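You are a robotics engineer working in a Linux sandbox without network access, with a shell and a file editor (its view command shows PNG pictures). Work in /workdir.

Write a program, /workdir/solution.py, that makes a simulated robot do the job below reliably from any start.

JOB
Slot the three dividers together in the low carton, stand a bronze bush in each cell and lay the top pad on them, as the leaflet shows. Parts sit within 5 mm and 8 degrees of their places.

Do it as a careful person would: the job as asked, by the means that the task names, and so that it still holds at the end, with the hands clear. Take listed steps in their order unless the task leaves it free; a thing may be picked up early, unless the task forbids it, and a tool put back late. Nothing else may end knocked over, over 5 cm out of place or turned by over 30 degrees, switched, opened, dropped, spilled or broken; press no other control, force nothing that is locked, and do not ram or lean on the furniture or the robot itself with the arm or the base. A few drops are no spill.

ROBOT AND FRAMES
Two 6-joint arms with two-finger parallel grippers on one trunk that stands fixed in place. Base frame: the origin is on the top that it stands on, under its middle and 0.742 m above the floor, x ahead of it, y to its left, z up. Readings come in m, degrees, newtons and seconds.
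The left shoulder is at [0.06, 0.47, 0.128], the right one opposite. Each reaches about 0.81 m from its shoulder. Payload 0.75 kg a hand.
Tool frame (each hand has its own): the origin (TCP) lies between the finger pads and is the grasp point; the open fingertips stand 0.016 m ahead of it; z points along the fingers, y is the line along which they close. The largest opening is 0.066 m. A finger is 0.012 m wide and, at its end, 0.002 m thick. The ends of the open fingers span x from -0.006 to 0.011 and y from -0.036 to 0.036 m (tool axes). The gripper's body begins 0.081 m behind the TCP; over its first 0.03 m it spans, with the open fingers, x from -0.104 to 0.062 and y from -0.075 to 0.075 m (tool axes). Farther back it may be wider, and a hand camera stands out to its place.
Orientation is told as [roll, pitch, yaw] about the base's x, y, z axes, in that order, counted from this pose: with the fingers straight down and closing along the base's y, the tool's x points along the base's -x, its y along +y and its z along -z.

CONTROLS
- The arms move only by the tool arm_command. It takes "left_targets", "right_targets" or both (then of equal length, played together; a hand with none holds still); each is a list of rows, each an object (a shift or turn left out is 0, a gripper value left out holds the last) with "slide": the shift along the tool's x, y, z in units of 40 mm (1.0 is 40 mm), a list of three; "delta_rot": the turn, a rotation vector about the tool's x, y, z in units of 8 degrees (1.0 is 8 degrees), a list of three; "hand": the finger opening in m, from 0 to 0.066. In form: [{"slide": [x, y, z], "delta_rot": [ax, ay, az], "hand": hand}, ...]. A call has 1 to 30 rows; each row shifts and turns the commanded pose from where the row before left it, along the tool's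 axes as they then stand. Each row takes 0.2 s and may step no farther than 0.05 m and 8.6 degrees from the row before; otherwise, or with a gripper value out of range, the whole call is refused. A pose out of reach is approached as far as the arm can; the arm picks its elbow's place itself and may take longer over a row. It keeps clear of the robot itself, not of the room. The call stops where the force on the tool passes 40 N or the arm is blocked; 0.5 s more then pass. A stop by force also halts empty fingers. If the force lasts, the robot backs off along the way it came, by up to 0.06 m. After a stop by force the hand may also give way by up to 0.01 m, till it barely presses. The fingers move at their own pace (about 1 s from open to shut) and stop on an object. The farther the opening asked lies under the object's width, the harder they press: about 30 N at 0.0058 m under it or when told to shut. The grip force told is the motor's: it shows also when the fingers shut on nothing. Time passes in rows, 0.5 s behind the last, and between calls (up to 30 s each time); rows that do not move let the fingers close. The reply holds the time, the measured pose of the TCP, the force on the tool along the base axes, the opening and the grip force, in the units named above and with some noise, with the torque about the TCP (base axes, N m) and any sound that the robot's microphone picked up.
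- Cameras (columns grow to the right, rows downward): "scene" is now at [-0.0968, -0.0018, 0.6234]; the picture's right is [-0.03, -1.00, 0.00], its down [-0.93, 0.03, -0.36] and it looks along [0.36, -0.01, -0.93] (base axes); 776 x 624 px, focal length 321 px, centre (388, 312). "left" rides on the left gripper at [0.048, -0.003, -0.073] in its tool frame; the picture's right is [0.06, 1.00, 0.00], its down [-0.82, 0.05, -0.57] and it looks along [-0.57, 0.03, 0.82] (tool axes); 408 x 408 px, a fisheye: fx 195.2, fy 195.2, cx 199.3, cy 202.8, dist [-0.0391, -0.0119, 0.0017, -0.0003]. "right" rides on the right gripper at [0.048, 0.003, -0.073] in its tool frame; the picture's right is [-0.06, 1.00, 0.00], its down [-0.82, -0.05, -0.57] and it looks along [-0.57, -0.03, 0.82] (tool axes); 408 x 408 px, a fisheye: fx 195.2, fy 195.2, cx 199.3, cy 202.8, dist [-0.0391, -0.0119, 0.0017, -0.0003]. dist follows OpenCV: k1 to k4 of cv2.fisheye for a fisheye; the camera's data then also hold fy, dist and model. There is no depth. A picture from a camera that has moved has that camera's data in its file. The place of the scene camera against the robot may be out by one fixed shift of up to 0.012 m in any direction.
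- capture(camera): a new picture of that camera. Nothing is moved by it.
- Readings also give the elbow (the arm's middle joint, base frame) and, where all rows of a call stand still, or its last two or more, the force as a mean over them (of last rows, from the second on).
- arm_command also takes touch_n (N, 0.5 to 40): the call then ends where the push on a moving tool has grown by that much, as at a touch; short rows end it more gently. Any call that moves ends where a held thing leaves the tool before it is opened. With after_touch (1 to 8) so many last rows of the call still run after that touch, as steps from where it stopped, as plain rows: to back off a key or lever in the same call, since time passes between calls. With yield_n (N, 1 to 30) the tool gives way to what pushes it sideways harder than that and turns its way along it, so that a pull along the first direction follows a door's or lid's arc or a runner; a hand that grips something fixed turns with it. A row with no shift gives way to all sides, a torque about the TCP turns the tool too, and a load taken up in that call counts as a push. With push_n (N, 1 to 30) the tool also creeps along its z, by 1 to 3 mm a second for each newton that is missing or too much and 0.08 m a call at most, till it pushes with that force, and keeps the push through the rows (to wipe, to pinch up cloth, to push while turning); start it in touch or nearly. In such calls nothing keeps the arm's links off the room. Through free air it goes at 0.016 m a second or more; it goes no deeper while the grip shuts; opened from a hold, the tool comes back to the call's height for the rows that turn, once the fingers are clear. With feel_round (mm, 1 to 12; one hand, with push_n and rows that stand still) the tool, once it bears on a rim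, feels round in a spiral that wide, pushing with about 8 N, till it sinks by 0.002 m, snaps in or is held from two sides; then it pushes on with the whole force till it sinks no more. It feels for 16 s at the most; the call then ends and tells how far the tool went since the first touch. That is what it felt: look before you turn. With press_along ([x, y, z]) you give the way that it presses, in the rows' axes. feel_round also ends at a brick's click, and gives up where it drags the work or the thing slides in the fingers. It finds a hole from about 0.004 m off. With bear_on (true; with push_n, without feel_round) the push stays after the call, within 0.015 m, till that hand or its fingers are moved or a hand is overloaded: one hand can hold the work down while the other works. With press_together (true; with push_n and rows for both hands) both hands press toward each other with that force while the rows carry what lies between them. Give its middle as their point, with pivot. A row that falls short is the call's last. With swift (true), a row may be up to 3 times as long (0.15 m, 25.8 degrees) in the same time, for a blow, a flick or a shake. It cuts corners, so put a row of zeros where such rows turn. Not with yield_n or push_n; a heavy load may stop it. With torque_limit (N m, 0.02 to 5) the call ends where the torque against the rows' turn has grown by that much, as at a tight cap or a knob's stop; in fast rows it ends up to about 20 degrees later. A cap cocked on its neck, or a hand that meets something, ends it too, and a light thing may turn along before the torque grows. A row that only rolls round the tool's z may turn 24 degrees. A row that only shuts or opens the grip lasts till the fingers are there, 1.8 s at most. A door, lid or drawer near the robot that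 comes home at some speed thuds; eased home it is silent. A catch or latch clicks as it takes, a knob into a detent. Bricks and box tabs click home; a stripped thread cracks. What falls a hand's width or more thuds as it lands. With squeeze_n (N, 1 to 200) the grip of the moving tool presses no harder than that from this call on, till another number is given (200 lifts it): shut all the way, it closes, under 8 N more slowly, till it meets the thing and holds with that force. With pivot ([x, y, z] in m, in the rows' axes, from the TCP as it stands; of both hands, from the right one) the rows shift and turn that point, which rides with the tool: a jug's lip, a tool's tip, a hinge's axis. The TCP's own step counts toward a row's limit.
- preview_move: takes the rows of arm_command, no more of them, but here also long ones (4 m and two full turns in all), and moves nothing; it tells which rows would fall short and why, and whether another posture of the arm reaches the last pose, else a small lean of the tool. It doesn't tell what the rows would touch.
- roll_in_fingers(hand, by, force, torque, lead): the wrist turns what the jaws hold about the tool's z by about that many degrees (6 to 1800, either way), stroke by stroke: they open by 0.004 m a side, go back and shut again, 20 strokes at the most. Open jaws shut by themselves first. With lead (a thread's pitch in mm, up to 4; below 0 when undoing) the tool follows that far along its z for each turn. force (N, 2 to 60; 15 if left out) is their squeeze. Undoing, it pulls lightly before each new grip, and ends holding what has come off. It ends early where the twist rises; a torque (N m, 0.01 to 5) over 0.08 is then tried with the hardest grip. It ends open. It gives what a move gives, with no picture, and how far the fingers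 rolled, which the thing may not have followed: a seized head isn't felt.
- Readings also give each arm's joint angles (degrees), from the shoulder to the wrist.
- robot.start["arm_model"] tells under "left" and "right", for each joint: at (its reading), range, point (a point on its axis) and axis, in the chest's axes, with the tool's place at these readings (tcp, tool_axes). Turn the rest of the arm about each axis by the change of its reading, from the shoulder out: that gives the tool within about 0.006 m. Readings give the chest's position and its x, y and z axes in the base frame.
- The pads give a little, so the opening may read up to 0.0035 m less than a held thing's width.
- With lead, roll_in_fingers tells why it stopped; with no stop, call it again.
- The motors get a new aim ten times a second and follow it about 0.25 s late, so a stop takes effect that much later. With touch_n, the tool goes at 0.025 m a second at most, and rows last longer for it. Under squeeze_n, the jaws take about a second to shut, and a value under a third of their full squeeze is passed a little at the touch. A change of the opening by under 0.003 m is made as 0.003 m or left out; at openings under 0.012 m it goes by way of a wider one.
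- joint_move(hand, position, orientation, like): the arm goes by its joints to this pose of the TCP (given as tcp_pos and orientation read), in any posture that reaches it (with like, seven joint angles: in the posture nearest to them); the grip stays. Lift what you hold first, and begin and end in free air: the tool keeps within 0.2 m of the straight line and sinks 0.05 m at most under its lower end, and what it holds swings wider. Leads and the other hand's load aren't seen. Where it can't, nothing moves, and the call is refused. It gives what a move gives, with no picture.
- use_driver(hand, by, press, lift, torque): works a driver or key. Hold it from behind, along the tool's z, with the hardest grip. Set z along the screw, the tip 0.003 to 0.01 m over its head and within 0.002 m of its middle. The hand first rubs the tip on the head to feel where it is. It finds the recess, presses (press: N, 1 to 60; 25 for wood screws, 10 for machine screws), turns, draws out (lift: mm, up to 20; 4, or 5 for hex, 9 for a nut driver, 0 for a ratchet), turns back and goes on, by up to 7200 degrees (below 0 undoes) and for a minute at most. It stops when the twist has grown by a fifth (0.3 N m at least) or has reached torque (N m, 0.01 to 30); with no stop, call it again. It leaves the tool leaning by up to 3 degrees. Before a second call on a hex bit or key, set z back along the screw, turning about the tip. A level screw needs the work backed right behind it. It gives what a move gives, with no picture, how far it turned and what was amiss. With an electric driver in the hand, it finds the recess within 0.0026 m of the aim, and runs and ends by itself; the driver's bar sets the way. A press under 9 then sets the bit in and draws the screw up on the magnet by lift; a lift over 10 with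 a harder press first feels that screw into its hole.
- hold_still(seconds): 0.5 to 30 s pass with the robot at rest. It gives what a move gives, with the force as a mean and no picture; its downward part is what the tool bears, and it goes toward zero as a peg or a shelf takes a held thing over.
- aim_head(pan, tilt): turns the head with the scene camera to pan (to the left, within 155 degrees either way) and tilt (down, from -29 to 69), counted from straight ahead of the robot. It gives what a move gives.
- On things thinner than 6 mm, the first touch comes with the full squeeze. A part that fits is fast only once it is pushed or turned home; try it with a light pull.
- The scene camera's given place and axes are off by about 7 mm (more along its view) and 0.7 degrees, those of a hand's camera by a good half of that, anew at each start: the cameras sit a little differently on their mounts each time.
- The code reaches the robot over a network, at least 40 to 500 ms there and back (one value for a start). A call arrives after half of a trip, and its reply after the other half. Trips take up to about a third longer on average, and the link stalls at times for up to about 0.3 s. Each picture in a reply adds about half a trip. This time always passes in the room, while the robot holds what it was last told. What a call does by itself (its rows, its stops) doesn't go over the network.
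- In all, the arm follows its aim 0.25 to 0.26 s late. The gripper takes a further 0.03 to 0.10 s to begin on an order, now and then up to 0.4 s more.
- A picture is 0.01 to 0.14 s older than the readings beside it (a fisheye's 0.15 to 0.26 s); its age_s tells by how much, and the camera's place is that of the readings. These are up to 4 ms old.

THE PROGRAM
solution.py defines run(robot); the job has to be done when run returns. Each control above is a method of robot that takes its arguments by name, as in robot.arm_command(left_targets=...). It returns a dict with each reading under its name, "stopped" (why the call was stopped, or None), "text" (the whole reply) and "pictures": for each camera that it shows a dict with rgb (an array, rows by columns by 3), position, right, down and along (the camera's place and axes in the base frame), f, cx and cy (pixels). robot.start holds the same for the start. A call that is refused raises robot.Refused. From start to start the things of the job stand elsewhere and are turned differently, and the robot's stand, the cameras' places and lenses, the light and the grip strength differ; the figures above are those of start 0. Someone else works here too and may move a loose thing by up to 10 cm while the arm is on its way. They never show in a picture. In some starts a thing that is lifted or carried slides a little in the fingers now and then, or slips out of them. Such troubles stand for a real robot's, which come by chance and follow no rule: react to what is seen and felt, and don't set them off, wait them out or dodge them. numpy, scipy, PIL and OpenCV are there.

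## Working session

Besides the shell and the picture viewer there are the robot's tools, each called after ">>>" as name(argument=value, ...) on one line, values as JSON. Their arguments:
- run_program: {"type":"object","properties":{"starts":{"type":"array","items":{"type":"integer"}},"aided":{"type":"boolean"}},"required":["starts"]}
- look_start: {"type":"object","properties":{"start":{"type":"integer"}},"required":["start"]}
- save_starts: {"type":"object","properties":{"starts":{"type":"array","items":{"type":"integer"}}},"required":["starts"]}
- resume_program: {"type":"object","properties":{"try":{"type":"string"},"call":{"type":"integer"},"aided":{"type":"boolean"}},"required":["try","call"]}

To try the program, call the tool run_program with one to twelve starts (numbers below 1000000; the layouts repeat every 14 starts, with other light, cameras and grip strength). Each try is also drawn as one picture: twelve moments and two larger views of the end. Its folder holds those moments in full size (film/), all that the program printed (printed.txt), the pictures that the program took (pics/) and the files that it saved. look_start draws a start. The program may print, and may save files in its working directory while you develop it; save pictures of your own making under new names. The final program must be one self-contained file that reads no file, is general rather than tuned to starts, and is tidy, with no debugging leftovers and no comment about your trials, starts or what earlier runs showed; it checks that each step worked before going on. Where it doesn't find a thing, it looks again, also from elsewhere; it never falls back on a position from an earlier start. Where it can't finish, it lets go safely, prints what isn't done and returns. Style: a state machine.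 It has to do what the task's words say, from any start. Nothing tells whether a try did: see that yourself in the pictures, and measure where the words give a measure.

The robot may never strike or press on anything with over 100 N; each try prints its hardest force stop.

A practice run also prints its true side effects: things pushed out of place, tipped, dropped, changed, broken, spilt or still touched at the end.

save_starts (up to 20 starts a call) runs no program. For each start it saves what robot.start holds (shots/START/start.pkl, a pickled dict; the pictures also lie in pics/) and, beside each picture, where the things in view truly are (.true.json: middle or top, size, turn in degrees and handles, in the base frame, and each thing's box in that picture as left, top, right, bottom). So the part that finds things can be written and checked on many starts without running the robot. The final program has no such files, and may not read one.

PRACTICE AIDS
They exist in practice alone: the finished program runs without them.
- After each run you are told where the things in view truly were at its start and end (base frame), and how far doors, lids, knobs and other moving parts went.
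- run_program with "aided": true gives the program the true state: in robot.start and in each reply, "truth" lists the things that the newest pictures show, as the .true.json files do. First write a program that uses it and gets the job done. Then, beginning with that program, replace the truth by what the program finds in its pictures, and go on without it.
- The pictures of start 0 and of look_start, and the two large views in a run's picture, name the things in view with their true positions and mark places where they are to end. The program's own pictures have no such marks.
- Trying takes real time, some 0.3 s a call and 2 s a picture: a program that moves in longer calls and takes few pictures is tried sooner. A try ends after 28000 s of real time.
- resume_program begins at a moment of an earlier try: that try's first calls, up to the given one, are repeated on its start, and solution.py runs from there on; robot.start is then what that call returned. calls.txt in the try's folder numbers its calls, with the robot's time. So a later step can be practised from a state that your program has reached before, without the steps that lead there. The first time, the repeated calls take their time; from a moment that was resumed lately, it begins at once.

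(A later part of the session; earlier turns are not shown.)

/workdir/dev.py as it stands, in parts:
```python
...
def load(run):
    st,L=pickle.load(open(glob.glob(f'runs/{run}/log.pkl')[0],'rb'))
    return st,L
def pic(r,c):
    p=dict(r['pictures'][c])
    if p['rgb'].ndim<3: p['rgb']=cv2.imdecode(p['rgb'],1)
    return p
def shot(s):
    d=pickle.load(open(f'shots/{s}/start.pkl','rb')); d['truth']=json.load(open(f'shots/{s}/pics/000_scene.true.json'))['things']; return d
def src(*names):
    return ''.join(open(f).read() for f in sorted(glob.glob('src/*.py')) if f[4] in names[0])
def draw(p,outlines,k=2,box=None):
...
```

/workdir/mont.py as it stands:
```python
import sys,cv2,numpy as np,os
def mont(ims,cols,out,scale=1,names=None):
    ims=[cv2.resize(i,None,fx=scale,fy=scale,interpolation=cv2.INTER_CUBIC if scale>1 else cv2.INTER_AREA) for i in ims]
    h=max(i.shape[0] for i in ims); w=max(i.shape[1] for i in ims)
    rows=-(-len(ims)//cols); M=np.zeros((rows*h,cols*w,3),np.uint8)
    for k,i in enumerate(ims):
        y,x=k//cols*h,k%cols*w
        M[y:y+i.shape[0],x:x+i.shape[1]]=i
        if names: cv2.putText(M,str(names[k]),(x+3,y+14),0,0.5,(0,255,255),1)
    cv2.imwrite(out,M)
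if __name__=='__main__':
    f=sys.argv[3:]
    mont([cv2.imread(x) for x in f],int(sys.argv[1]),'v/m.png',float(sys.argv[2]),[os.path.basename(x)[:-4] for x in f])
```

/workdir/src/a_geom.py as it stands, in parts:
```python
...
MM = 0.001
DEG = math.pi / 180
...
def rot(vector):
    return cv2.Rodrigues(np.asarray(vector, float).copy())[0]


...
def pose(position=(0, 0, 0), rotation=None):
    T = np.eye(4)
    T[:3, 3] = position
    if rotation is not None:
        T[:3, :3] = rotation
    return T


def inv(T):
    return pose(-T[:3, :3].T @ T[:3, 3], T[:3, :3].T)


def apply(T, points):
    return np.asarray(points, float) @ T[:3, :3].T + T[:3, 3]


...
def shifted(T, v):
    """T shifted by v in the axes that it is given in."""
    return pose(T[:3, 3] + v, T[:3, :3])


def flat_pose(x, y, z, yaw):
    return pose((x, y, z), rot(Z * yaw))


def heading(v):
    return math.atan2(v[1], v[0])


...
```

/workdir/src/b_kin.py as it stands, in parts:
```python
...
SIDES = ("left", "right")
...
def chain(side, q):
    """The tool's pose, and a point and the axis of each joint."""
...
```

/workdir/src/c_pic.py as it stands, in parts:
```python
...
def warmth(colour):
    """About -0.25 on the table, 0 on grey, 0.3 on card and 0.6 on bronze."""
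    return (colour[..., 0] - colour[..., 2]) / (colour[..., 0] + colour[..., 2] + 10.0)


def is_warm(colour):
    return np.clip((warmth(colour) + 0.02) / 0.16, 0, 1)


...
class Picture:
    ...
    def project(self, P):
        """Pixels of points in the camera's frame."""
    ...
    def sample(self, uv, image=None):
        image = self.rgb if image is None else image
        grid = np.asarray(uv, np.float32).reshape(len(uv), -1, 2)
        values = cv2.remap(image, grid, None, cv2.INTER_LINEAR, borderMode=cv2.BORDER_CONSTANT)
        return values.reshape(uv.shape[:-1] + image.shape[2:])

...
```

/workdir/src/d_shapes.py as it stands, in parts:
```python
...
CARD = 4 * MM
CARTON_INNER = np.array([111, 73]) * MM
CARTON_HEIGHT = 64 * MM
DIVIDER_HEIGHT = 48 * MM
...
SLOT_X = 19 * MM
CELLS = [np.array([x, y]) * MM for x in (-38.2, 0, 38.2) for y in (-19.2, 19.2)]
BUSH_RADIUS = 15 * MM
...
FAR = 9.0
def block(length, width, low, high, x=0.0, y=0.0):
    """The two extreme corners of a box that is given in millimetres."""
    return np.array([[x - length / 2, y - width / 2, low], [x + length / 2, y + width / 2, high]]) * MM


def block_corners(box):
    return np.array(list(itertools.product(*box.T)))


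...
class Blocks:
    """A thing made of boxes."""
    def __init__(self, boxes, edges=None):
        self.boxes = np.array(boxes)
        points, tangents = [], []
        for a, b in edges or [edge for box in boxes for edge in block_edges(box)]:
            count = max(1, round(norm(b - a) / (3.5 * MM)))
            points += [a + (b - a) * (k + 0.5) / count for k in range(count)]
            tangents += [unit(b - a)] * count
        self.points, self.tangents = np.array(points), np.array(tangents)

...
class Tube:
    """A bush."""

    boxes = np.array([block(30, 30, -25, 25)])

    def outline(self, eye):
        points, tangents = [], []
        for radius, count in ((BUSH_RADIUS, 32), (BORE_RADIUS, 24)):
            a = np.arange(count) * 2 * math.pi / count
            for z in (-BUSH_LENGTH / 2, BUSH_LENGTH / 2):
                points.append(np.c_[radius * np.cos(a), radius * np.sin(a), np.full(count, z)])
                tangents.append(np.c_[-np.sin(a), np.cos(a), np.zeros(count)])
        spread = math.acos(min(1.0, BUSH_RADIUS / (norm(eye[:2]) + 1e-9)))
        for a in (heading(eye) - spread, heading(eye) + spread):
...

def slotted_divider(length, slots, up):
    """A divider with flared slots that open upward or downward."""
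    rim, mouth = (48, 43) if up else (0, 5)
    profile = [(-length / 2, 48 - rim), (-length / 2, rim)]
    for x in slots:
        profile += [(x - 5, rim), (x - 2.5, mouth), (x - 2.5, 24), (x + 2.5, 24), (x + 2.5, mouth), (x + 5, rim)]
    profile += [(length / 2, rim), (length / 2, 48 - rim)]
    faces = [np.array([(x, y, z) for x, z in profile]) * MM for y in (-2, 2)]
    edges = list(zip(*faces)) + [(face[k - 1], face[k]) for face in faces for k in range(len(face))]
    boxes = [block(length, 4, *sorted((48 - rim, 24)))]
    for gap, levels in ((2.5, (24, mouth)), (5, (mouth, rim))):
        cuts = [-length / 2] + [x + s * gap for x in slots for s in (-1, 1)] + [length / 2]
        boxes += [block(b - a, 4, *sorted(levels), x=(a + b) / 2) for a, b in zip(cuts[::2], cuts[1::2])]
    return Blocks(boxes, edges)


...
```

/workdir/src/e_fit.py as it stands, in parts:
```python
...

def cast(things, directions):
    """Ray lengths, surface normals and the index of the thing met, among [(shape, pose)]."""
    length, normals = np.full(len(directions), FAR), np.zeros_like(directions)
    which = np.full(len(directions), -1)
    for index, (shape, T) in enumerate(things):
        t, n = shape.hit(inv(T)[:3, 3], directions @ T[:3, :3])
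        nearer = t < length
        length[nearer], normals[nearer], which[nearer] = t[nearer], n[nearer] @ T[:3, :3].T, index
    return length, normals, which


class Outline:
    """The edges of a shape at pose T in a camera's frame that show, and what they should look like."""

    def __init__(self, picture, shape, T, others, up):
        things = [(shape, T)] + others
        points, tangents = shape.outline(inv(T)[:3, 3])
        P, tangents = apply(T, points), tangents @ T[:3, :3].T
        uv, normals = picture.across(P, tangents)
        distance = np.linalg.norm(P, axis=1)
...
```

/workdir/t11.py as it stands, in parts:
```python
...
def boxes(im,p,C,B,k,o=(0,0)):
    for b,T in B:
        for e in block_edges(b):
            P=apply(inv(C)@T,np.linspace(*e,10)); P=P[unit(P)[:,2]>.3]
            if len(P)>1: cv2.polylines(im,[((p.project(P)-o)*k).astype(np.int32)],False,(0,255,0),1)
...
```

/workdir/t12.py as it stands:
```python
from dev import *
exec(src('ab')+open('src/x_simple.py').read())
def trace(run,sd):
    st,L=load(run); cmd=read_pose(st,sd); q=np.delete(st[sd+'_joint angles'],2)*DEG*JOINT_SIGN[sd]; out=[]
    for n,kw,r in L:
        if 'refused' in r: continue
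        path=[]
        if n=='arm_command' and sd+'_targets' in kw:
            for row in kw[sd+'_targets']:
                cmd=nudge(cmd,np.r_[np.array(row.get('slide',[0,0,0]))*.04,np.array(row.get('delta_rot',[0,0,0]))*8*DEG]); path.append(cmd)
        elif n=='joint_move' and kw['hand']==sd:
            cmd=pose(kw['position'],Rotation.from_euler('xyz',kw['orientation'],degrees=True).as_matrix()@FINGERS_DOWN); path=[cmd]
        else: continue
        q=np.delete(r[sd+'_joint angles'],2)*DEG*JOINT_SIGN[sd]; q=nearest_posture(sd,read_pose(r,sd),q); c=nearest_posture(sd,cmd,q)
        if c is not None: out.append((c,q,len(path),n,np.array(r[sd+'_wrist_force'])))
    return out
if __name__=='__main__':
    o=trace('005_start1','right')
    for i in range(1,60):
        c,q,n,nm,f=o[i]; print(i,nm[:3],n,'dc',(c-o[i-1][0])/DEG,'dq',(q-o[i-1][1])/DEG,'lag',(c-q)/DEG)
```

```bash
cd /workdir && cat > t13.py <<'E'
from t12 import *
def torq(sd,q):
    T,pts,ax=chain(sd,q); tau=np.zeros(6)
    for c,m,n in[(pts[1]*.35+pts[2]*.65,.8,2),((pts[2]+pts[3])/2,.75,3),(T[:3,3]-T[:3,2]*.11-T[:3,0]*.012,.8,6)]:
        tau[:n]+=(np.cross(c-pts[:n],-Z*9.8*m)*ax[:n]).sum(1)
    return tau
for run,sd in [(f'004_start{s}',sd) for s in (1,4,6) for sd in SIDES]+[('005_start1','right')]:
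    o=trace(run,sd); C=np.array([a[0] for a in o])/DEG;Q=np.array([a[1] for a in o])/DEG; T=np.array([torq(sd,a[1]) for a in o])[1:]; dq=np.diff(Q,axis=0); lag=(C-Q)[1:]
    print(run,sd)
    for lo,hi in((.3,2.5),(2.5,200)):
      s=''
      for j in range(6):
        m=(abs(dq[:,j])>lo)&(abs(dq[:,j])<hi)&(abs(lag).max(1)<3)
        A=np.c_[np.sign(dq[m,j]),T[m,j]]; x=np.linalg.solve(A.T@A+np.eye(2)*.1,A.T@lag[m,j]); s+=f' | h{x[0]:.2f} g{x[1]:.2f} s{(lag[m,j]-A@x).std():.2f}'
      print('  ',lo,s)
print(T[10:14])
E
python3 t13.py
```

```text
004_start1 left
   0.3  | h0.31 g0.00 s0.08 | h0.60 g-0.15 s0.06 | h0.45 g-0.13 s0.14 | h0.11 g0.05 s0.11 | h0.04 g-0.77 s0.14 | h0.28 g-0.02 s0.13
   2.5  | h0.22 g0.00 s0.12 | h0.63 g-0.15 s0.17 | h0.50 g-0.16 s0.17 | h0.06 g-0.91 s0.23 | h0.17 g-0.64 s0.23 | h0.27 g0.15 s0.15
004_start1 right
   0.3  | h0.21 g0.00 s0.08 | h0.72 g-0.17 s0.19 | h0.06 g-0.11 s0.28 | h0.12 g-0.08 s0.12 | h0.10 g-0.39 s0.21 | h0.33 g0.01 s0.14
   2.5  | h0.15 g0.00 s0.07 | h0.61 g-0.14 s0.35 | h0.45 g-0.14 s0.47 | h0.03 g-0.62 s0.17 | h0.14 g-0.34 s0.34 | h0.33 g-0.26 s0.20
004_start4 left
   0.3  | h0.24 g0.00 s0.06 | h0.68 g-0.16 s0.11 | h0.53 g-0.17 s0.31 | h0.14 g-0.10 s0.17 | h0.00 g-0.43 s0.13 | h0.17 g-0.02 s0.23
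   2.5  | h0.16 g0.00 s0.05 | h0.72 g-0.14 s0.16 | h0.49 g-0.19 s0.17 | h0.17 g0.00 s0.14 | h0.05 g-0.47 s0.26 | h0.32 g-0.29 s0.18
004_start4 right
   0.3  | h0.24 g0.00 s0.09 | h0.52 g-0.14 s0.31 | h0.39 g-0.18 s0.14 | h0.12 g-0.43 s0.14 | h-0.01 g0.23 s0.18 | h0.26 g-0.00 s0.13
   2.5  | h0.20 g0.00 s0.09 | h0.55 g-0.14 s0.28 | h0.52 g-0.19 s0.21 | h0.20 g-0.12 s0.10 | h0.21 g-0.34 s0.13 | h0.36 g0.03 s0.16
004_start6 left
   0.3  | h0.25 g0.00 s0.08 | h0.69 g-0.14 s0.25 | h0.33 g-0.15 s0.25 | h0.09 g-0.05 s0.17 | h0.04 g-0.44 s0.14 | h0.14 g-0.01 s0.14
   2.5  | h0.27 g0.00 s0.07 | h0.72 g-0.15 s0.23 | h0.57 g-0.17 s0.26 | h0.12 g-0.69 s0.30 | h0.23 g-0.48 s0.22 | h0.35 g-0.02 s0.18
004_start6 right
   0.3  | h0.28 g0.00 s0.10 | h0.55 g-0.13 s0.17 | h0.32 g-0.20 s0.20 | h0.12 g-0.12 s0.12 | h0.04 g-0.68 s0.17 | h0.21 g-0.00 s0.10
   2.5  | h0.22 g0.00 s0.13 | h0.50 g-0.12 s0.33 | h0.43 g-0.19 s0.33 | h0.18 g-0.40 s0.19 | h0.08 g-0.54 s0.22 | h0.37 g0.48 s0.27
005_start1 right
   0.3  | h0.02 g0.00 s0.11 | h0.25 g-0.06 s0.45 | h0.25 g-0.11 s0.30 | h0.01 g-0.75 s0.11 | h0.04 g4.83 s0.33 | h0.17 g0.00 s0.23
   2.5  | h0.20 g0.00 s0.17 | h0.48 g-0.03 s0.23 | h0.30 g-0.16 s0.46 | h0.00 g0.00 snan | h0.59 g1.66 s0.43 | h0.34 g0.02 s0.17
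[[ 0.    7.13  3.53 -0.02  0.09 -0.  ]
 [ 0.    7.15  3.53 -0.02  0.09 -0.  ]
 [ 0.    7.16  3.53 -0.02  0.1  -0.  ]
 [ 0.    7.16  3.53 -0.02  0.09 -0.  ]]
numpy/_core/_methods.py:222: RuntimeWarning: Degrees of freedom <= 0 for slice
  ret = _var(a, axis=axis, dtype=dtype, out=out, ddof=ddof,
numpy/_core/_methods.py:180: RuntimeWarning: invalid value encountered in divide
  arrmean = um.true_divide(arrmean, div, out=arrmean,
numpy/_core/_methods.py:214: RuntimeWarning: invalid value encountered in scalar divide
  ret = ret.dtype.type(ret / rcount)
```

```bash
cd /workdir && python3 - <<'E'
import re
s=open('src/d_shapes.py').read()
s=s.replace("CARTON_INNER = np.array([111, 73]) * MM\nCARTON_HEIGHT = 64 * MM","CARTON_FLOOR = 6 * MM\nCARTON_HEIGHT = 64 * MM")
s=s.replace("(-38.2, 0, 38.2) for y in (-19.2, 19.2)","(-38.6, 0, 38.6) for y in (-19.6, 19.6)")
s=s.replace("        self.boxes = np.array(boxes)\n","        self.boxes = np.array(boxes)\n        self.hulls = [block_corners(box) for box in boxes]\n")
s=s.replace("""    boxes = np.array([block(30, 30, -25, 25)])
""","""    boxes = np.array([block(30, 30, -25, 25)])
    hulls = [np.array([rot(Z * k * math.pi / 8) @ (15, 0, z) for k in range(16) for z in (-25, 25)]) * MM]
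""")
s=s.replace('''def slotted_divider''','''class Group:
    """Several shapes at fixed poses to one another: [(shape, pose)]."""

    def __init__(self, parts):
        self.parts = parts
        self.hulls = [apply(T, hull) for shape, T in parts for hull in shape.hulls]

    def outline(self, eye):
        each = [(shape.outline(apply(inv(T), eye)), T) for shape, T in self.parts]
        return (np.vstack([apply(T, points) for (points, _), T in each]),
                np.vstack([tangents @ T[:3, :3].T for (_, tangents), T in each]))

    def hit(self, eye, directions):
        return cast([(shape, shifted(T, -eye)) for shape, T in self.parts], directions)[:2]


def cast(things, directions):
    """Ray lengths, surface normals and the index of the thing met, among [(shape, pose)]."""
    length, normals = np.full(len(directions), FAR), np.zeros_like(directions)
    which = np.full(len(directions), -1)
    for index, (shape, T) in enumerate(things):
        t, n = shape.hit(inv(T)[:3, 3], directions @ T[:3, :3])
        nearer = t < length
        length[nearer], normals[nearer], which[nearer] = t[nearer], n[nearer] @ T[:3, :3].T, index
    return length, normals, which


def slotted_divider''')
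open('src/d_shapes.py','w').write(s)
s=open('src/e_fit.py').read()
a=s.index('def cast(');b=s.index('class Outline'); s=s[:a]+s[b:]
open('src/e_fit.py','w').write(s)
E
cat > src/g_find.py <<'E'


# --------------------------------------------------------------------------
# Searching a picture for things on the table
# --------------------------------------------------------------------------

WORK_AREA = np.array([[-0.3, -0.56], [0.5, 0.56]])
LEAFLET_WIDTH, LEAFLET_LENGTH = 0.42, 0.32
LEAFLET_LEAN = pose(rotation=rot(-Y * 35 * DEG))


def on_level(picture, camera, uv, height):
    """Where the rays of pixels meet a level plane."""
    rays = picture.rays(uv) @ camera[:3, :3].T
    return camera[:3, 3] + rays * (height - camera[2, 3]) / np.minimum(rays[..., 2:], -0.05)


def silhouette(picture, shape, T):
    """The pixels that a shape at pose T in the camera's frame covers."""
    mask = np.zeros_like(picture.usable)
    for hull in shape.hulls:
        P = apply(T, hull)
        if P[:, 2].min() > 0.01:
            cv2.fillConvexPoly(mask, cv2.convexHull(np.rint(picture.project(P)).astype(np.int32)), 1)
    return mask


def grown(mask, pixels):
    return cv2.dilate(mask, cv2.getStructuringElement(cv2.MORPH_ELLIPSE, (2 * pixels + 1,) * 2))


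def matches(picture, camera, evidence, shape, stances):
    """For each patch of the evidence, how well and where each stance of a shape covers it."""
    height = apply(stances[0], np.vstack(shape.hulls))[:, 2].mean()
    padded, found = np.pad(evidence, 160), []
    _, _, stats, centres = cv2.connectedComponentsWithStats((evidence > 0.5).astype(np.uint8))
    for (left, top, width, rows, area), centre in zip(stats[1:], centres[1:]):
        spot = on_level(picture, camera, centre, height)
        if area < 60 or np.any(spot[:2] < WORK_AREA[0]) or np.any(spot[:2] > WORK_AREA[1]):
            continue
        for stance in stances:
            T = shifted(stance, spot * (1, 1, 0))
            inside = silhouette(picture, shape, inv(camera) @ T)
            x, y, w, h = cv2.boundingRect(inside)
            inside = np.pad(inside[y:y + h, x:x + w], 4)
            if not 30 < inside.sum() < 2.5 * area:
                break
            ring = grown(inside, 4) - inside
            kernel = (inside / inside.sum() - ring / ring.sum()).astype(np.float32)
            mx, my = min(150, max(w - width, 0) + 8), min(150, max(h - rows, 0) + 8)
            window = padded[top + 160 - my:top + rows + 160 + my, left + 160 - mx:left + width + 160 + mx]
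            _, score, _, corner = cv2.minMaxLoc(cv2.matchTemplate(window, kernel, cv2.TM_CCORR))
            moved = np.add(corner, (left - mx + 4 - x, top - my + 4 - y))
            found.append((score, shifted(T, on_level(picture, camera, centre + moved, height) - spot)))
    return sorted(found, key=lambda match: -match[0])


def find_leaflet(picture, camera, height):
    """The pose of the leaflet's board (origin amid its foot, x out of its face), or None."""
    pale = picture.rgb.min(-1)
    paper = (pale > 0.72 * np.percentile(pale, 99)) & (np.abs(warmth(picture.rgb)) < 0.12)
    paper = cv2.morphologyEx(paper.astype(np.uint8), cv2.MORPH_CLOSE, np.ones((45, 45), np.uint8))
    sheet = np.array([(0, u, v) for u in np.linspace(-0.48, 0.48, 13) for v in np.linspace(0.03, 0.97, 9)])
    around = np.array([(0, u, -0.04) for u in np.linspace(-0.5, 0.5, 26)]
                      + [(0, u, v) for u in (-0.53, 0.53) for v in np.linspace(0, 1, 18)])
    points = apply(LEAFLET_LEAN, np.r_[sheet, around] * (1, LEAFLET_WIDTH, LEAFLET_LENGTH))
    signs = np.r_[np.ones(len(sheet)), -np.ones(len(around))]

    def misfit(place, blurred):
        uv = picture.project(apply(inv(camera) @ flat_pose(place[0], place[1], height, place[2]), points))
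        return -picture.sample(uv, blurred) @ signs / len(sheet)

    coarse, fine = (cv2.GaussianBlur(paper.astype(np.float32) * 1.3 - 0.3, (0, 0), s) for s in (12, 3))
    places = [(x, y, heading((-x, -y)) + turn) for x in np.arange(-0.39, 0.7, 0.06)
              for y in np.arange(-0.57, 0.6, 0.06) for turn in np.arange(-1.2, 1.3, 0.3)]
    results = []
    for place in sorted(places, key=lambda place: misfit(place, coarse))[:6]:
        for blurred in (coarse, fine):
            simplex = place + np.r_[np.zeros((1, 3)), np.diag([0.03, 0.03, 0.15])]
            place = optimize.minimize(misfit, place, (blurred,), "Nelder-Mead", options={"initial_simplex": simplex}).x
        results.append((misfit(place, fine), *place))
    cost, x, y, yaw = min(results)
    return flat_pose(x, y, height, yaw) @ LEAFLET_LEAN if cost < -0.15 else None
E
cat >> src/d_shapes.py <<'E'
LEAFLET = Blocks([block(8, 430, -2, 325, x=-3), block(120, 400, 60, 300, x=-65)])
E
cat > t14.py <<'E'
from dev import *
import time
exec(src('abcdefg'))
ims=[]
for s in [0,1,2,3,4,5,6,8,9,10,11,12,13,14,15,16,17,18,19]:
    d=shot(s); p=Picture(d['pictures']['scene']); C=p.told_pose; t=time.time()
    Lf=find_leaflet(p,C,-.004); im=draw(p,[],1)
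    ev=is_warm(p.rgb); im[...,2]=np.maximum(im[...,2],ev*255)
    if Lf is not None:
        m=silhouette(p,LEAFLET,inv(C)@Lf); im[grown(m,2)>m]=(0,255,0); print(s,Lf[:3,3].round(3),heading(Lf[:3,0])/DEG,time.time()-t)
    ims.append(im)
mont(ims,5,'v/m.png',.5)
E
python3 t14.py
```

```text
0 [-0.07 -0.03 -0.  ] 0.973499284691726 0.19495773315429688
1 [-0.05  0.09 -0.  ] 4.074231414797936 0.18966197967529297
2 [-0.09  0.05 -0.  ] 18.253563614899214 0.18695878982543945
3 [-0.07 -0.01 -0.  ] 2.6323806402477734 0.18653655052185059
4 [-0.06 -0.06 -0.  ] 13.141261026685742 0.19274592399597168
5 [-0.06 -0.03 -0.  ] -7.559269198885471 0.19443321228027344
6 [-0.06 -0.08 -0.  ] -3.632634500851225 0.18947124481201172
8 [-0.07 -0.15 -0.  ] -3.564503526028924 0.1892855167388916
9 [-0.08 -0.11 -0.  ] -1.722364489686207 0.19121241569519043
10 [ 0.45  0.4  -0.  ] 126.67765992679122 0.19388365745544434
11 [-0.14 -0.05 -0.  ] -15.821159534166526 0.18683433532714844
12 [-0.1  -0.02 -0.  ] 18.73695973925027 0.18898940086364746
13 [-0.09  0.04 -0.  ] -8.618792845132974 0.18458294868469238
14 [-0.06 -0.03 -0.  ] 2.2208335925608615 0.18992900848388672
15 [-0.04  0.07 -0.  ] 3.4449322092371175 0.19081330299377441
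16 [-0.25  0.27 -0.  ] 71.4654323023402 0.19304847717285156
17 [-0.07 -0.02 -0.  ] 3.120224847385021 0.1928555965423584
18 [-0.06 -0.06 -0.  ] 11.414132733075297 0.18684840202331543
19 [-0.05 -0.01 -0.  ] -3.6817480837016423 0.18740296363830566
```

View /workdir/v/m.png

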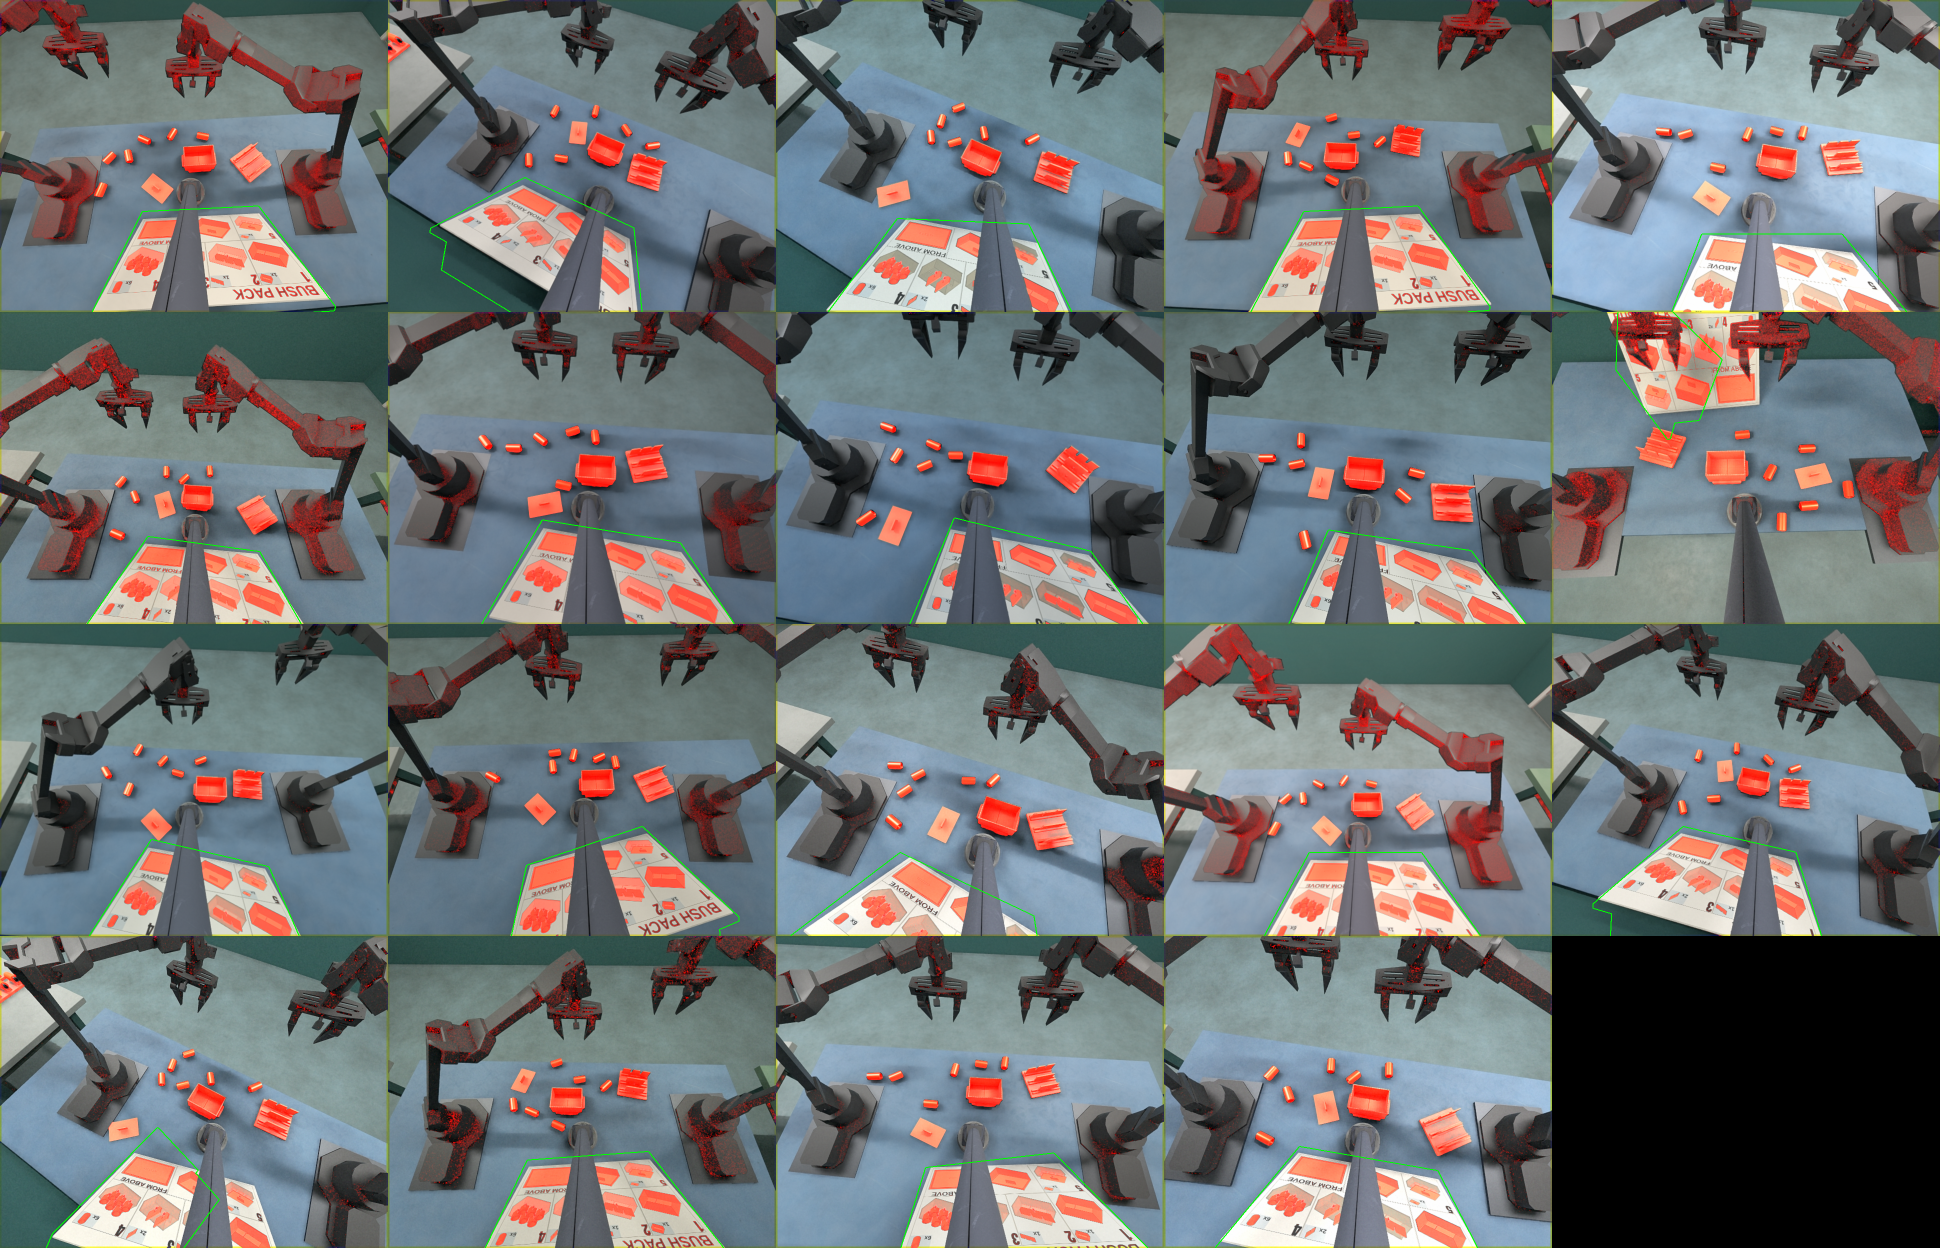

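```bash
cd /workdir && cat > t15.py <<'E'
from dev import *
exec(src('abcdefg'))
d=shot(0); p=Picture(d['pictures']['scene']); C=p.told_pose
uv=np.array([[285,437],[541,427],[661,598],[186,624.]])
def corners(x): return apply(flat_pose(x[0],x[1],-.002,x[2])@pose(rotation=rot(-Y*x[3])),[(0,x[4]/2,0),(0,-x[4]/2,0),(0,-x[4]/2,x[5]),(0,x[4]/2,x[5])])
r=optimize.least_squares(lambda x:(p.project(apply(inv(C),corners(x)))-uv).ravel(),[-.1,0,0,.6,.42,.32]); print((r.x*[1e3,1e3,1/DEG,1/DEG,1e3,1e3]),r.fun)
print([t for t in shot(10)['truth'] if 'leaf' in t['name']])
for s in (0,1,10,4):
    d=shot(s); p=Picture(d['pictures']['scene']); print(s,p.told_pose[:3,3]*1000,d['head pan, tilt'])
d=shot(0); p=Picture(d['pictures']['scene'])
for u in [(360,560),(200,520),(400,100),(560,470),(320,360),(600,300),(250,420)]: c=p.rgb[u[1]-3:u[1]+3,u[0]-3:u[0]+3].mean((0,1)); print(u,c,warmth(c))
ims=[]
out=pickle.load(open('cal2.pkl','rb'))
exec(open('t11.py').read().split('ims=[]')[0].split('\n',2)[2])
for s,sd,k in[(6,'right',10),(6,'left',10),(1,'left',10),(4,'right',8),(4,'left',11),(4,'left',12)]:
    st,L=load(f'004_start{s}')
    p=Picture([pic(r,sd) for i,(n,kw,r) in enumerate(L) if n=='capture' and kw['camera']==sd][6+k]); o=[o for o in out if o[:3]==(s,sd,k)][0]
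    im=draw(p,[],1.47); boxes(im,p,o[8]@inv(o[5]),ROBOT_BOXES[:5:4],1.47); ims.append(im)
mont(ims,3,'v/m.png')
E
python3 t15.py
```

```text
[-90.   -36.84   0.43  37.28 471.14 278.45] [-7.53  0.37 -5.71  0.09  3.21  1.64  3.98 -1.86]
[{'name': 'leaflet', 'centre': [0.482, 0.145, 0.132], 'size': [0.42, 0.193, 0.265], 'yaw': -86.0, 'tilt': 0, 'foot_top_z': [0.0, 0.265], 'box': [110, 0, 415, 206]}]
0 [-96.8  -1.8 623.4] [-1.7, 68.8]
1 [-103.    30.4  624.3] [28.1, 67.9]
10 [-96.9  -2.  623.4] [-1.8, 68.8]
4 [-93.9  15.5 626.7] [13.2, 65.9]
(360, 560) [84.37 85.77 93.63] -0.049303338
(200, 520) [ 96.19 116.54 133.17] -0.15450639
(400, 100) [54.21 56.55 52.36] 0.015826069
(560, 470) [ 86.84 105.49 120.17] -0.15360291
(320, 360) [147.07 119.18  84.1 ] 0.26110014
(600, 300) [101.03 102.82 102.85] -0.008506008
(250, 420) [ 86.09 106.04 122.88] -0.16799943
```

View /workdir/v/m.png

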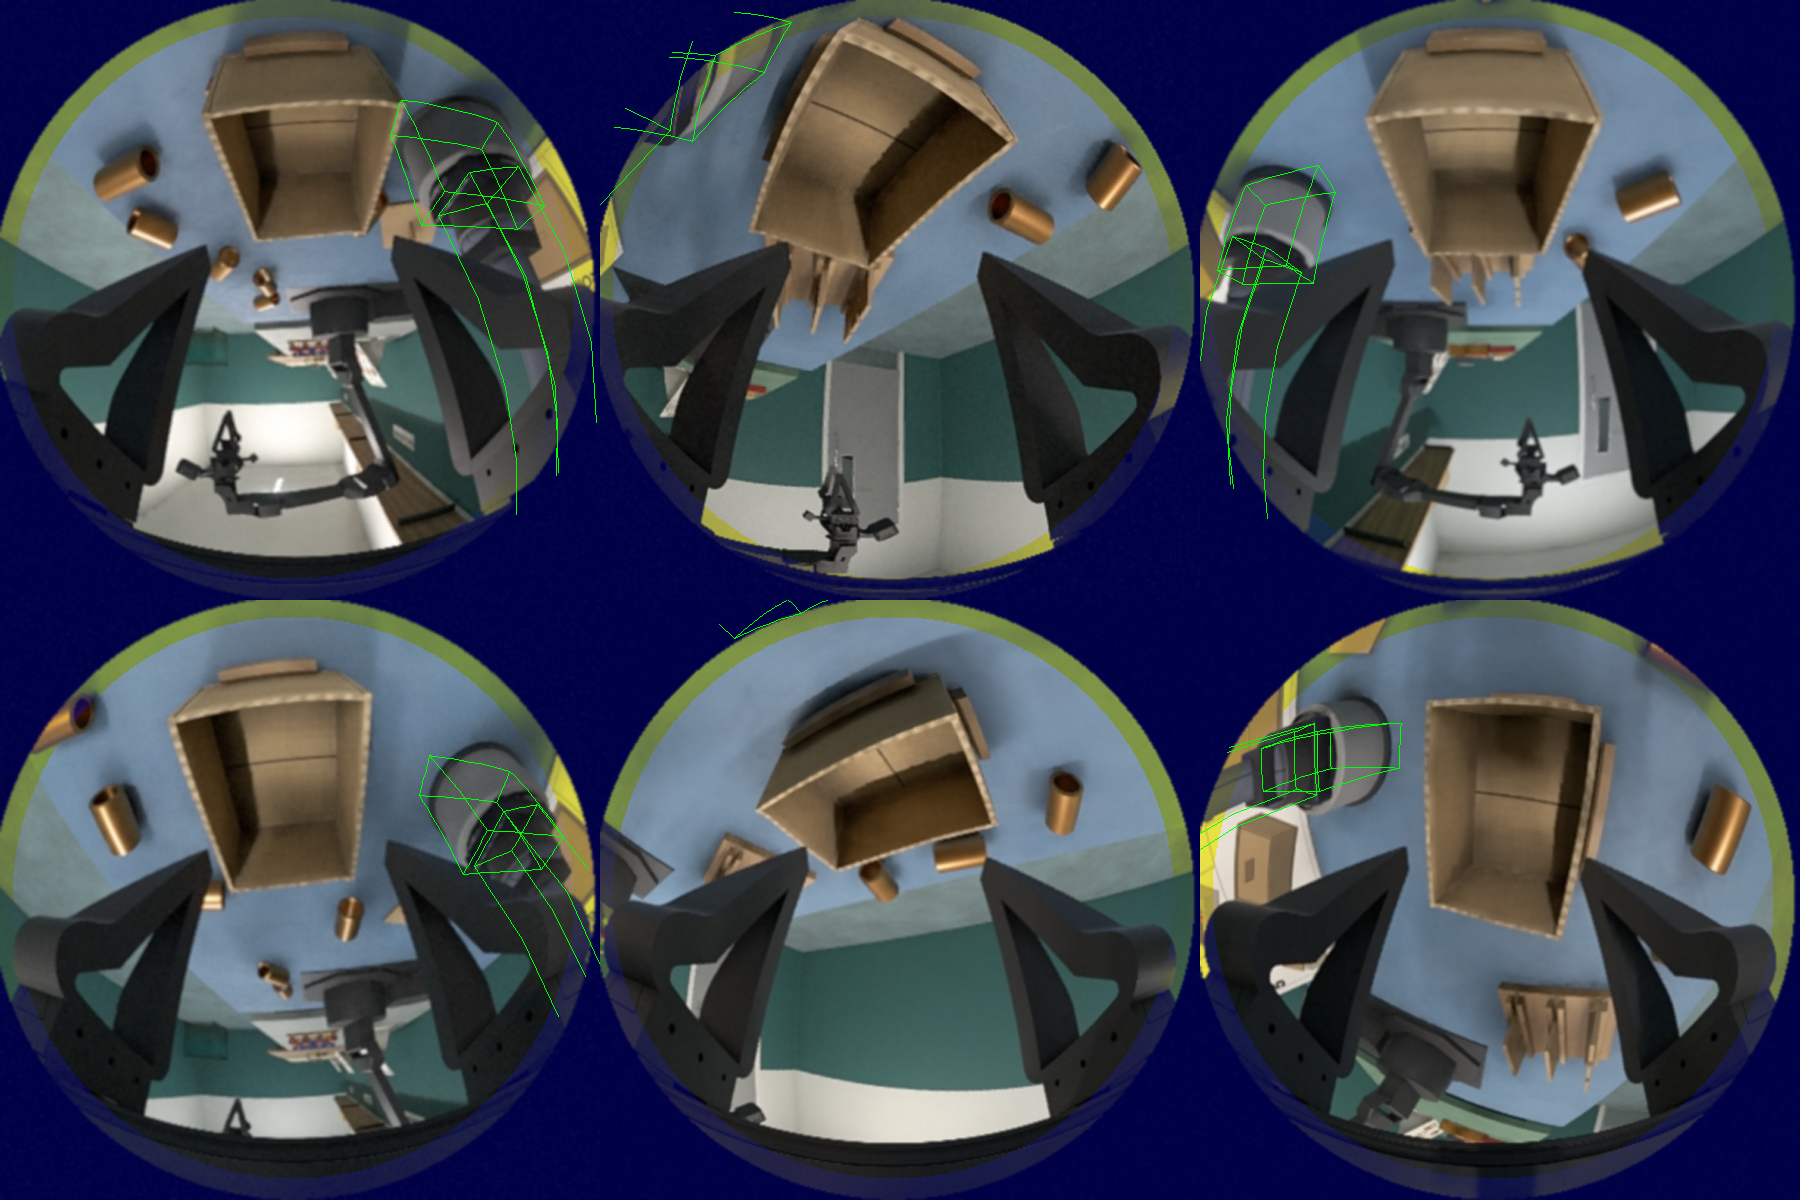

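```bash
cd /workdir && ls runs/004_start1 runs/004_start1/film runs/*.png 2>/dev/null | head -40
```

```text
runs/004_start1:
calls.txt
film
film.png
log.pkl
pics
printed.txt
solution.py

runs/004_start1/film:
00_0s.png
01_11s.png
02_25s.png
03_37s.png
04_56s.png
05_74s.png
06_90s.png
07_107s.png
08_129s.png
09_144s.png
10_170s.png
11_193s.png
```

View /workdir/runs/004_start1/film.png

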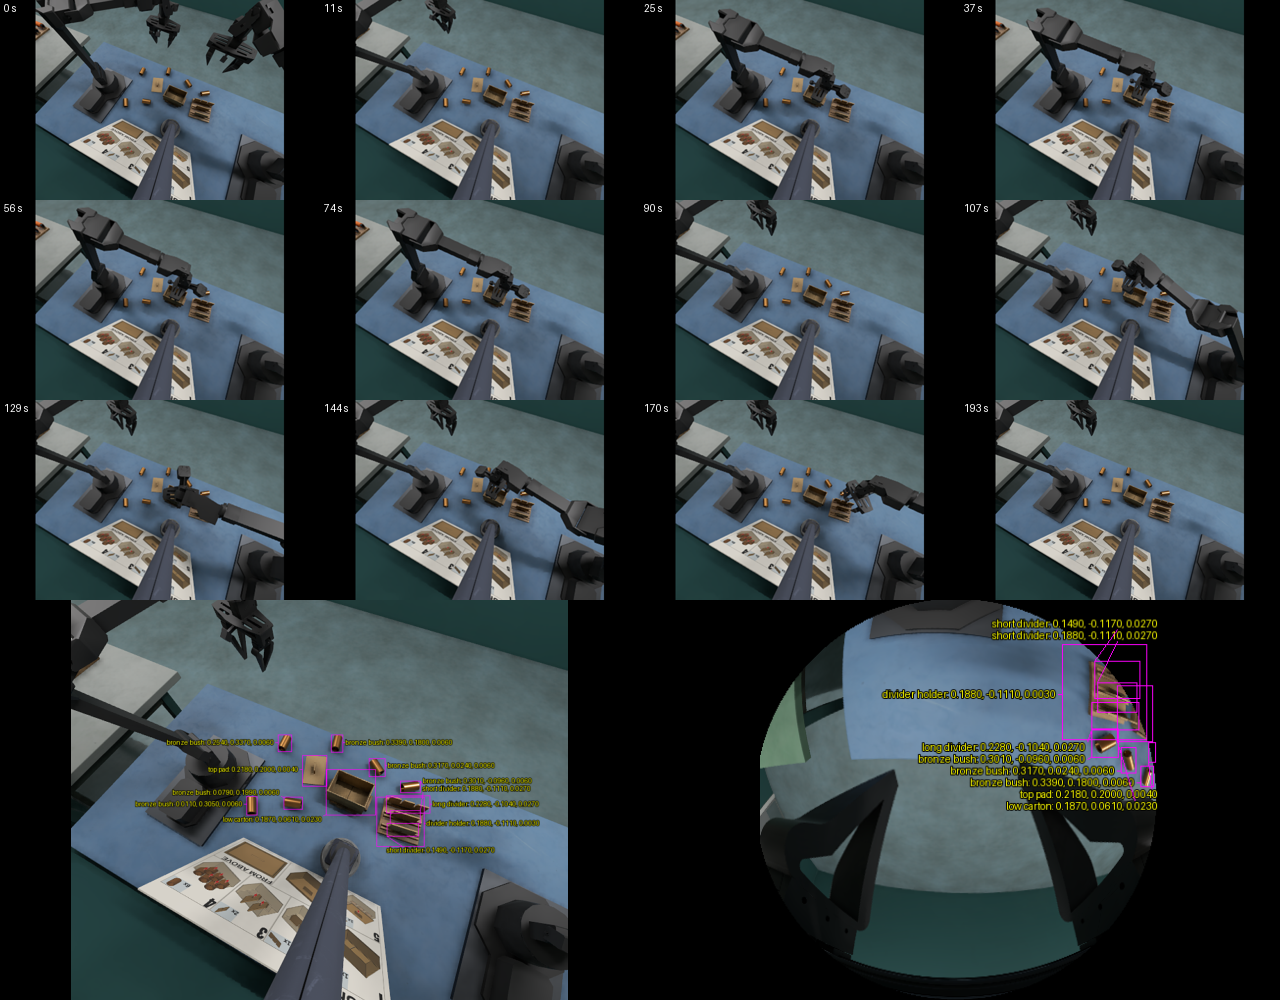

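```bash
cd /workdir && cat > t15.py <<'E'
from dev import *
exec(src('abcdefg'))
D=[(0,[[285,437],[541,427],[661,598],[186,624.]],[0,1,2,3],[-.1,0,0]),(1,[[269,371],[104,450]],[0,3],[-.1,0.1,0]),(10,[[413,183],[190,200]],[0,1],[.4,.14,3.2]),(12,[[280,453],[510,406],[682,535]],[0,1,2],[-.1,0,.3])]
P=[Picture(shot(d[0])['pictures']['scene']) for d in D]
def corners(x,g): return apply(flat_pose(x[0],x[1],g[0],x[2])@pose(rotation=rot(-Y*g[1])),[(0,.21,0),(0,-.21,0),(0,-.21,g[2]),(0,.21,g[2])])
r=optimize.least_squares(lambda x:np.concatenate([(p.project(apply(inv(p.told_pose),corners(x[3+3*i:],x)))[d[2]]-d[1]).ravel() for i,(p,d) in enumerate(zip(P,D))]),[.07,.7,.27]+sum([d[3] for d in D],[])); print(r.x*1000,r.x[1]/DEG,r.fun)
E
python3 t15.py
```

```text
[  28.61  553.48  281.78  -90.76  -32.97    7.48  -80.71   67.21   23.66  379.02  141.05 3202.01  -78.3   -25.68  238.34] 31.711815735314033 [ -0.64   0.33 -14.89   0.72   6.74   1.15   1.08  -2.11   0.74  -1.38  -0.4    0.63   2.4   -0.35  -2.36  -0.27   1.27   3.43  10.47  -4.33  -6.16   1.27]
```

```bash
cd /workdir && python3 - <<'E'
s=open('src/g_find.py').read()
a=s.index('def find_leaflet')
s=s[:a]+'''def find_leaflet(picture, camera, height):
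    """The pose of the leaflet's sheet (origin amid its foot, x out of its face), or None."""
    pale, tone = picture.rgb.min(-1), warmth(picture.rgb)
    paper = (pale > 0.72 * np.percentile(pale, 99)) & (np.abs(tone) < 0.1)
    evidence = (paper + 0.7 * (tone > 0.12) - 1.0 * (tone < -0.11)).astype(np.float32) * picture.usable
    sheet = [(0, u, v) for u in np.linspace(-0.48, 0.48, 13) for v in np.linspace(0.03, 0.97, 9)]
    around = ([(0, u, -0.03) for u in np.linspace(-0.5, 0.5, 20)]
              + [(0, u, v) for u in (-0.52, 0.52) for v in np.linspace(0, 1, 14)])
    points = apply(LEAFLET_LEAN, np.array(sheet + around) * (1, LEAFLET_WIDTH, LEAFLET_LENGTH))
    signs = np.r_[np.ones(len(sheet)), -np.ones(len(around))]

    def misfit(place, blurred):
        uv = picture.project(apply(inv(camera) @ flat_pose(place[0], place[1], height, place[2]), points))
        return -picture.sample(uv, blurred) @ signs / len(sheet)

    coarse, fine = (cv2.GaussianBlur(evidence, (0, 0), blur) for blur in (12, 3))
    places = [(x, y, heading((-x, -y)) + turn) for x in np.arange(-0.39, 0.7, 0.06)
              for y in np.arange(-0.57, 0.6, 0.06) for turn in np.arange(-1.2, 1.3, 0.3)]
    results = []
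    for place in sorted(places, key=lambda place: misfit(place, coarse))[:12]:
        for blurred in (coarse, fine):
            options = {"initial_simplex": place + np.r_[np.zeros((1, 3)), np.diag([0.03, 0.03, 0.15])]}
            place = optimize.minimize(misfit, place, (blurred,), "Nelder-Mead", options=options).x
        results.append((misfit(place, fine), *place))
    cost, x, y, yaw = min(results)
    return flat_pose(x, y, height, yaw) @ LEAFLET_LEAN if cost < -0.3 else None
'''
s=s.replace("0.42, 0.32","0.42, 0.28").replace("pose(rotation=rot(-Y * 35 * DEG))","pose((0, 0, 0.03), rot(-Y * 35 * DEG))")
open('src/g_find.py','w').write(s)
E
cat > t15.py <<'E'
from dev import *
exec(src('abcdefg').replace("    return flat_pose(x, y, height, yaw) @ LEAFLET_LEAN if","    return cost\n    return 0 if").replace("[:12]","[:3]"))
P=[Picture(shot(s)['pictures']['scene']) for s in (0,1,5,10,12,14)]
for z0 in (0,.03,.06,.09):
  o=[]
  for lean in (25,35,45,55):
    LEAFLET_LEAN=pose((0,0,z0),rot(-Y*lean*DEG)); o.append(np.mean([find_leaflet(p,p.told_pose,-.004) for p in P]))
  print(z0,np.array(o)*100)
E
python3 t15.py; sed -i 's/^LEAFLET = .*/LEAFLET = Blocks([block(8, 424, -2, 282, x=-3)])/' src/d_shapes.py; python3 t14.py >/dev/null
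```

```text
0 [-81.8  -75.69 -62.18 -58.09]
0.03 [-76.87 -84.26 -63.58 -57.33]
0.06 [-68.76 -70.92 -66.3  -57.88]
0.09 [-62.94 -66.61 -64.57 -60.42]
```

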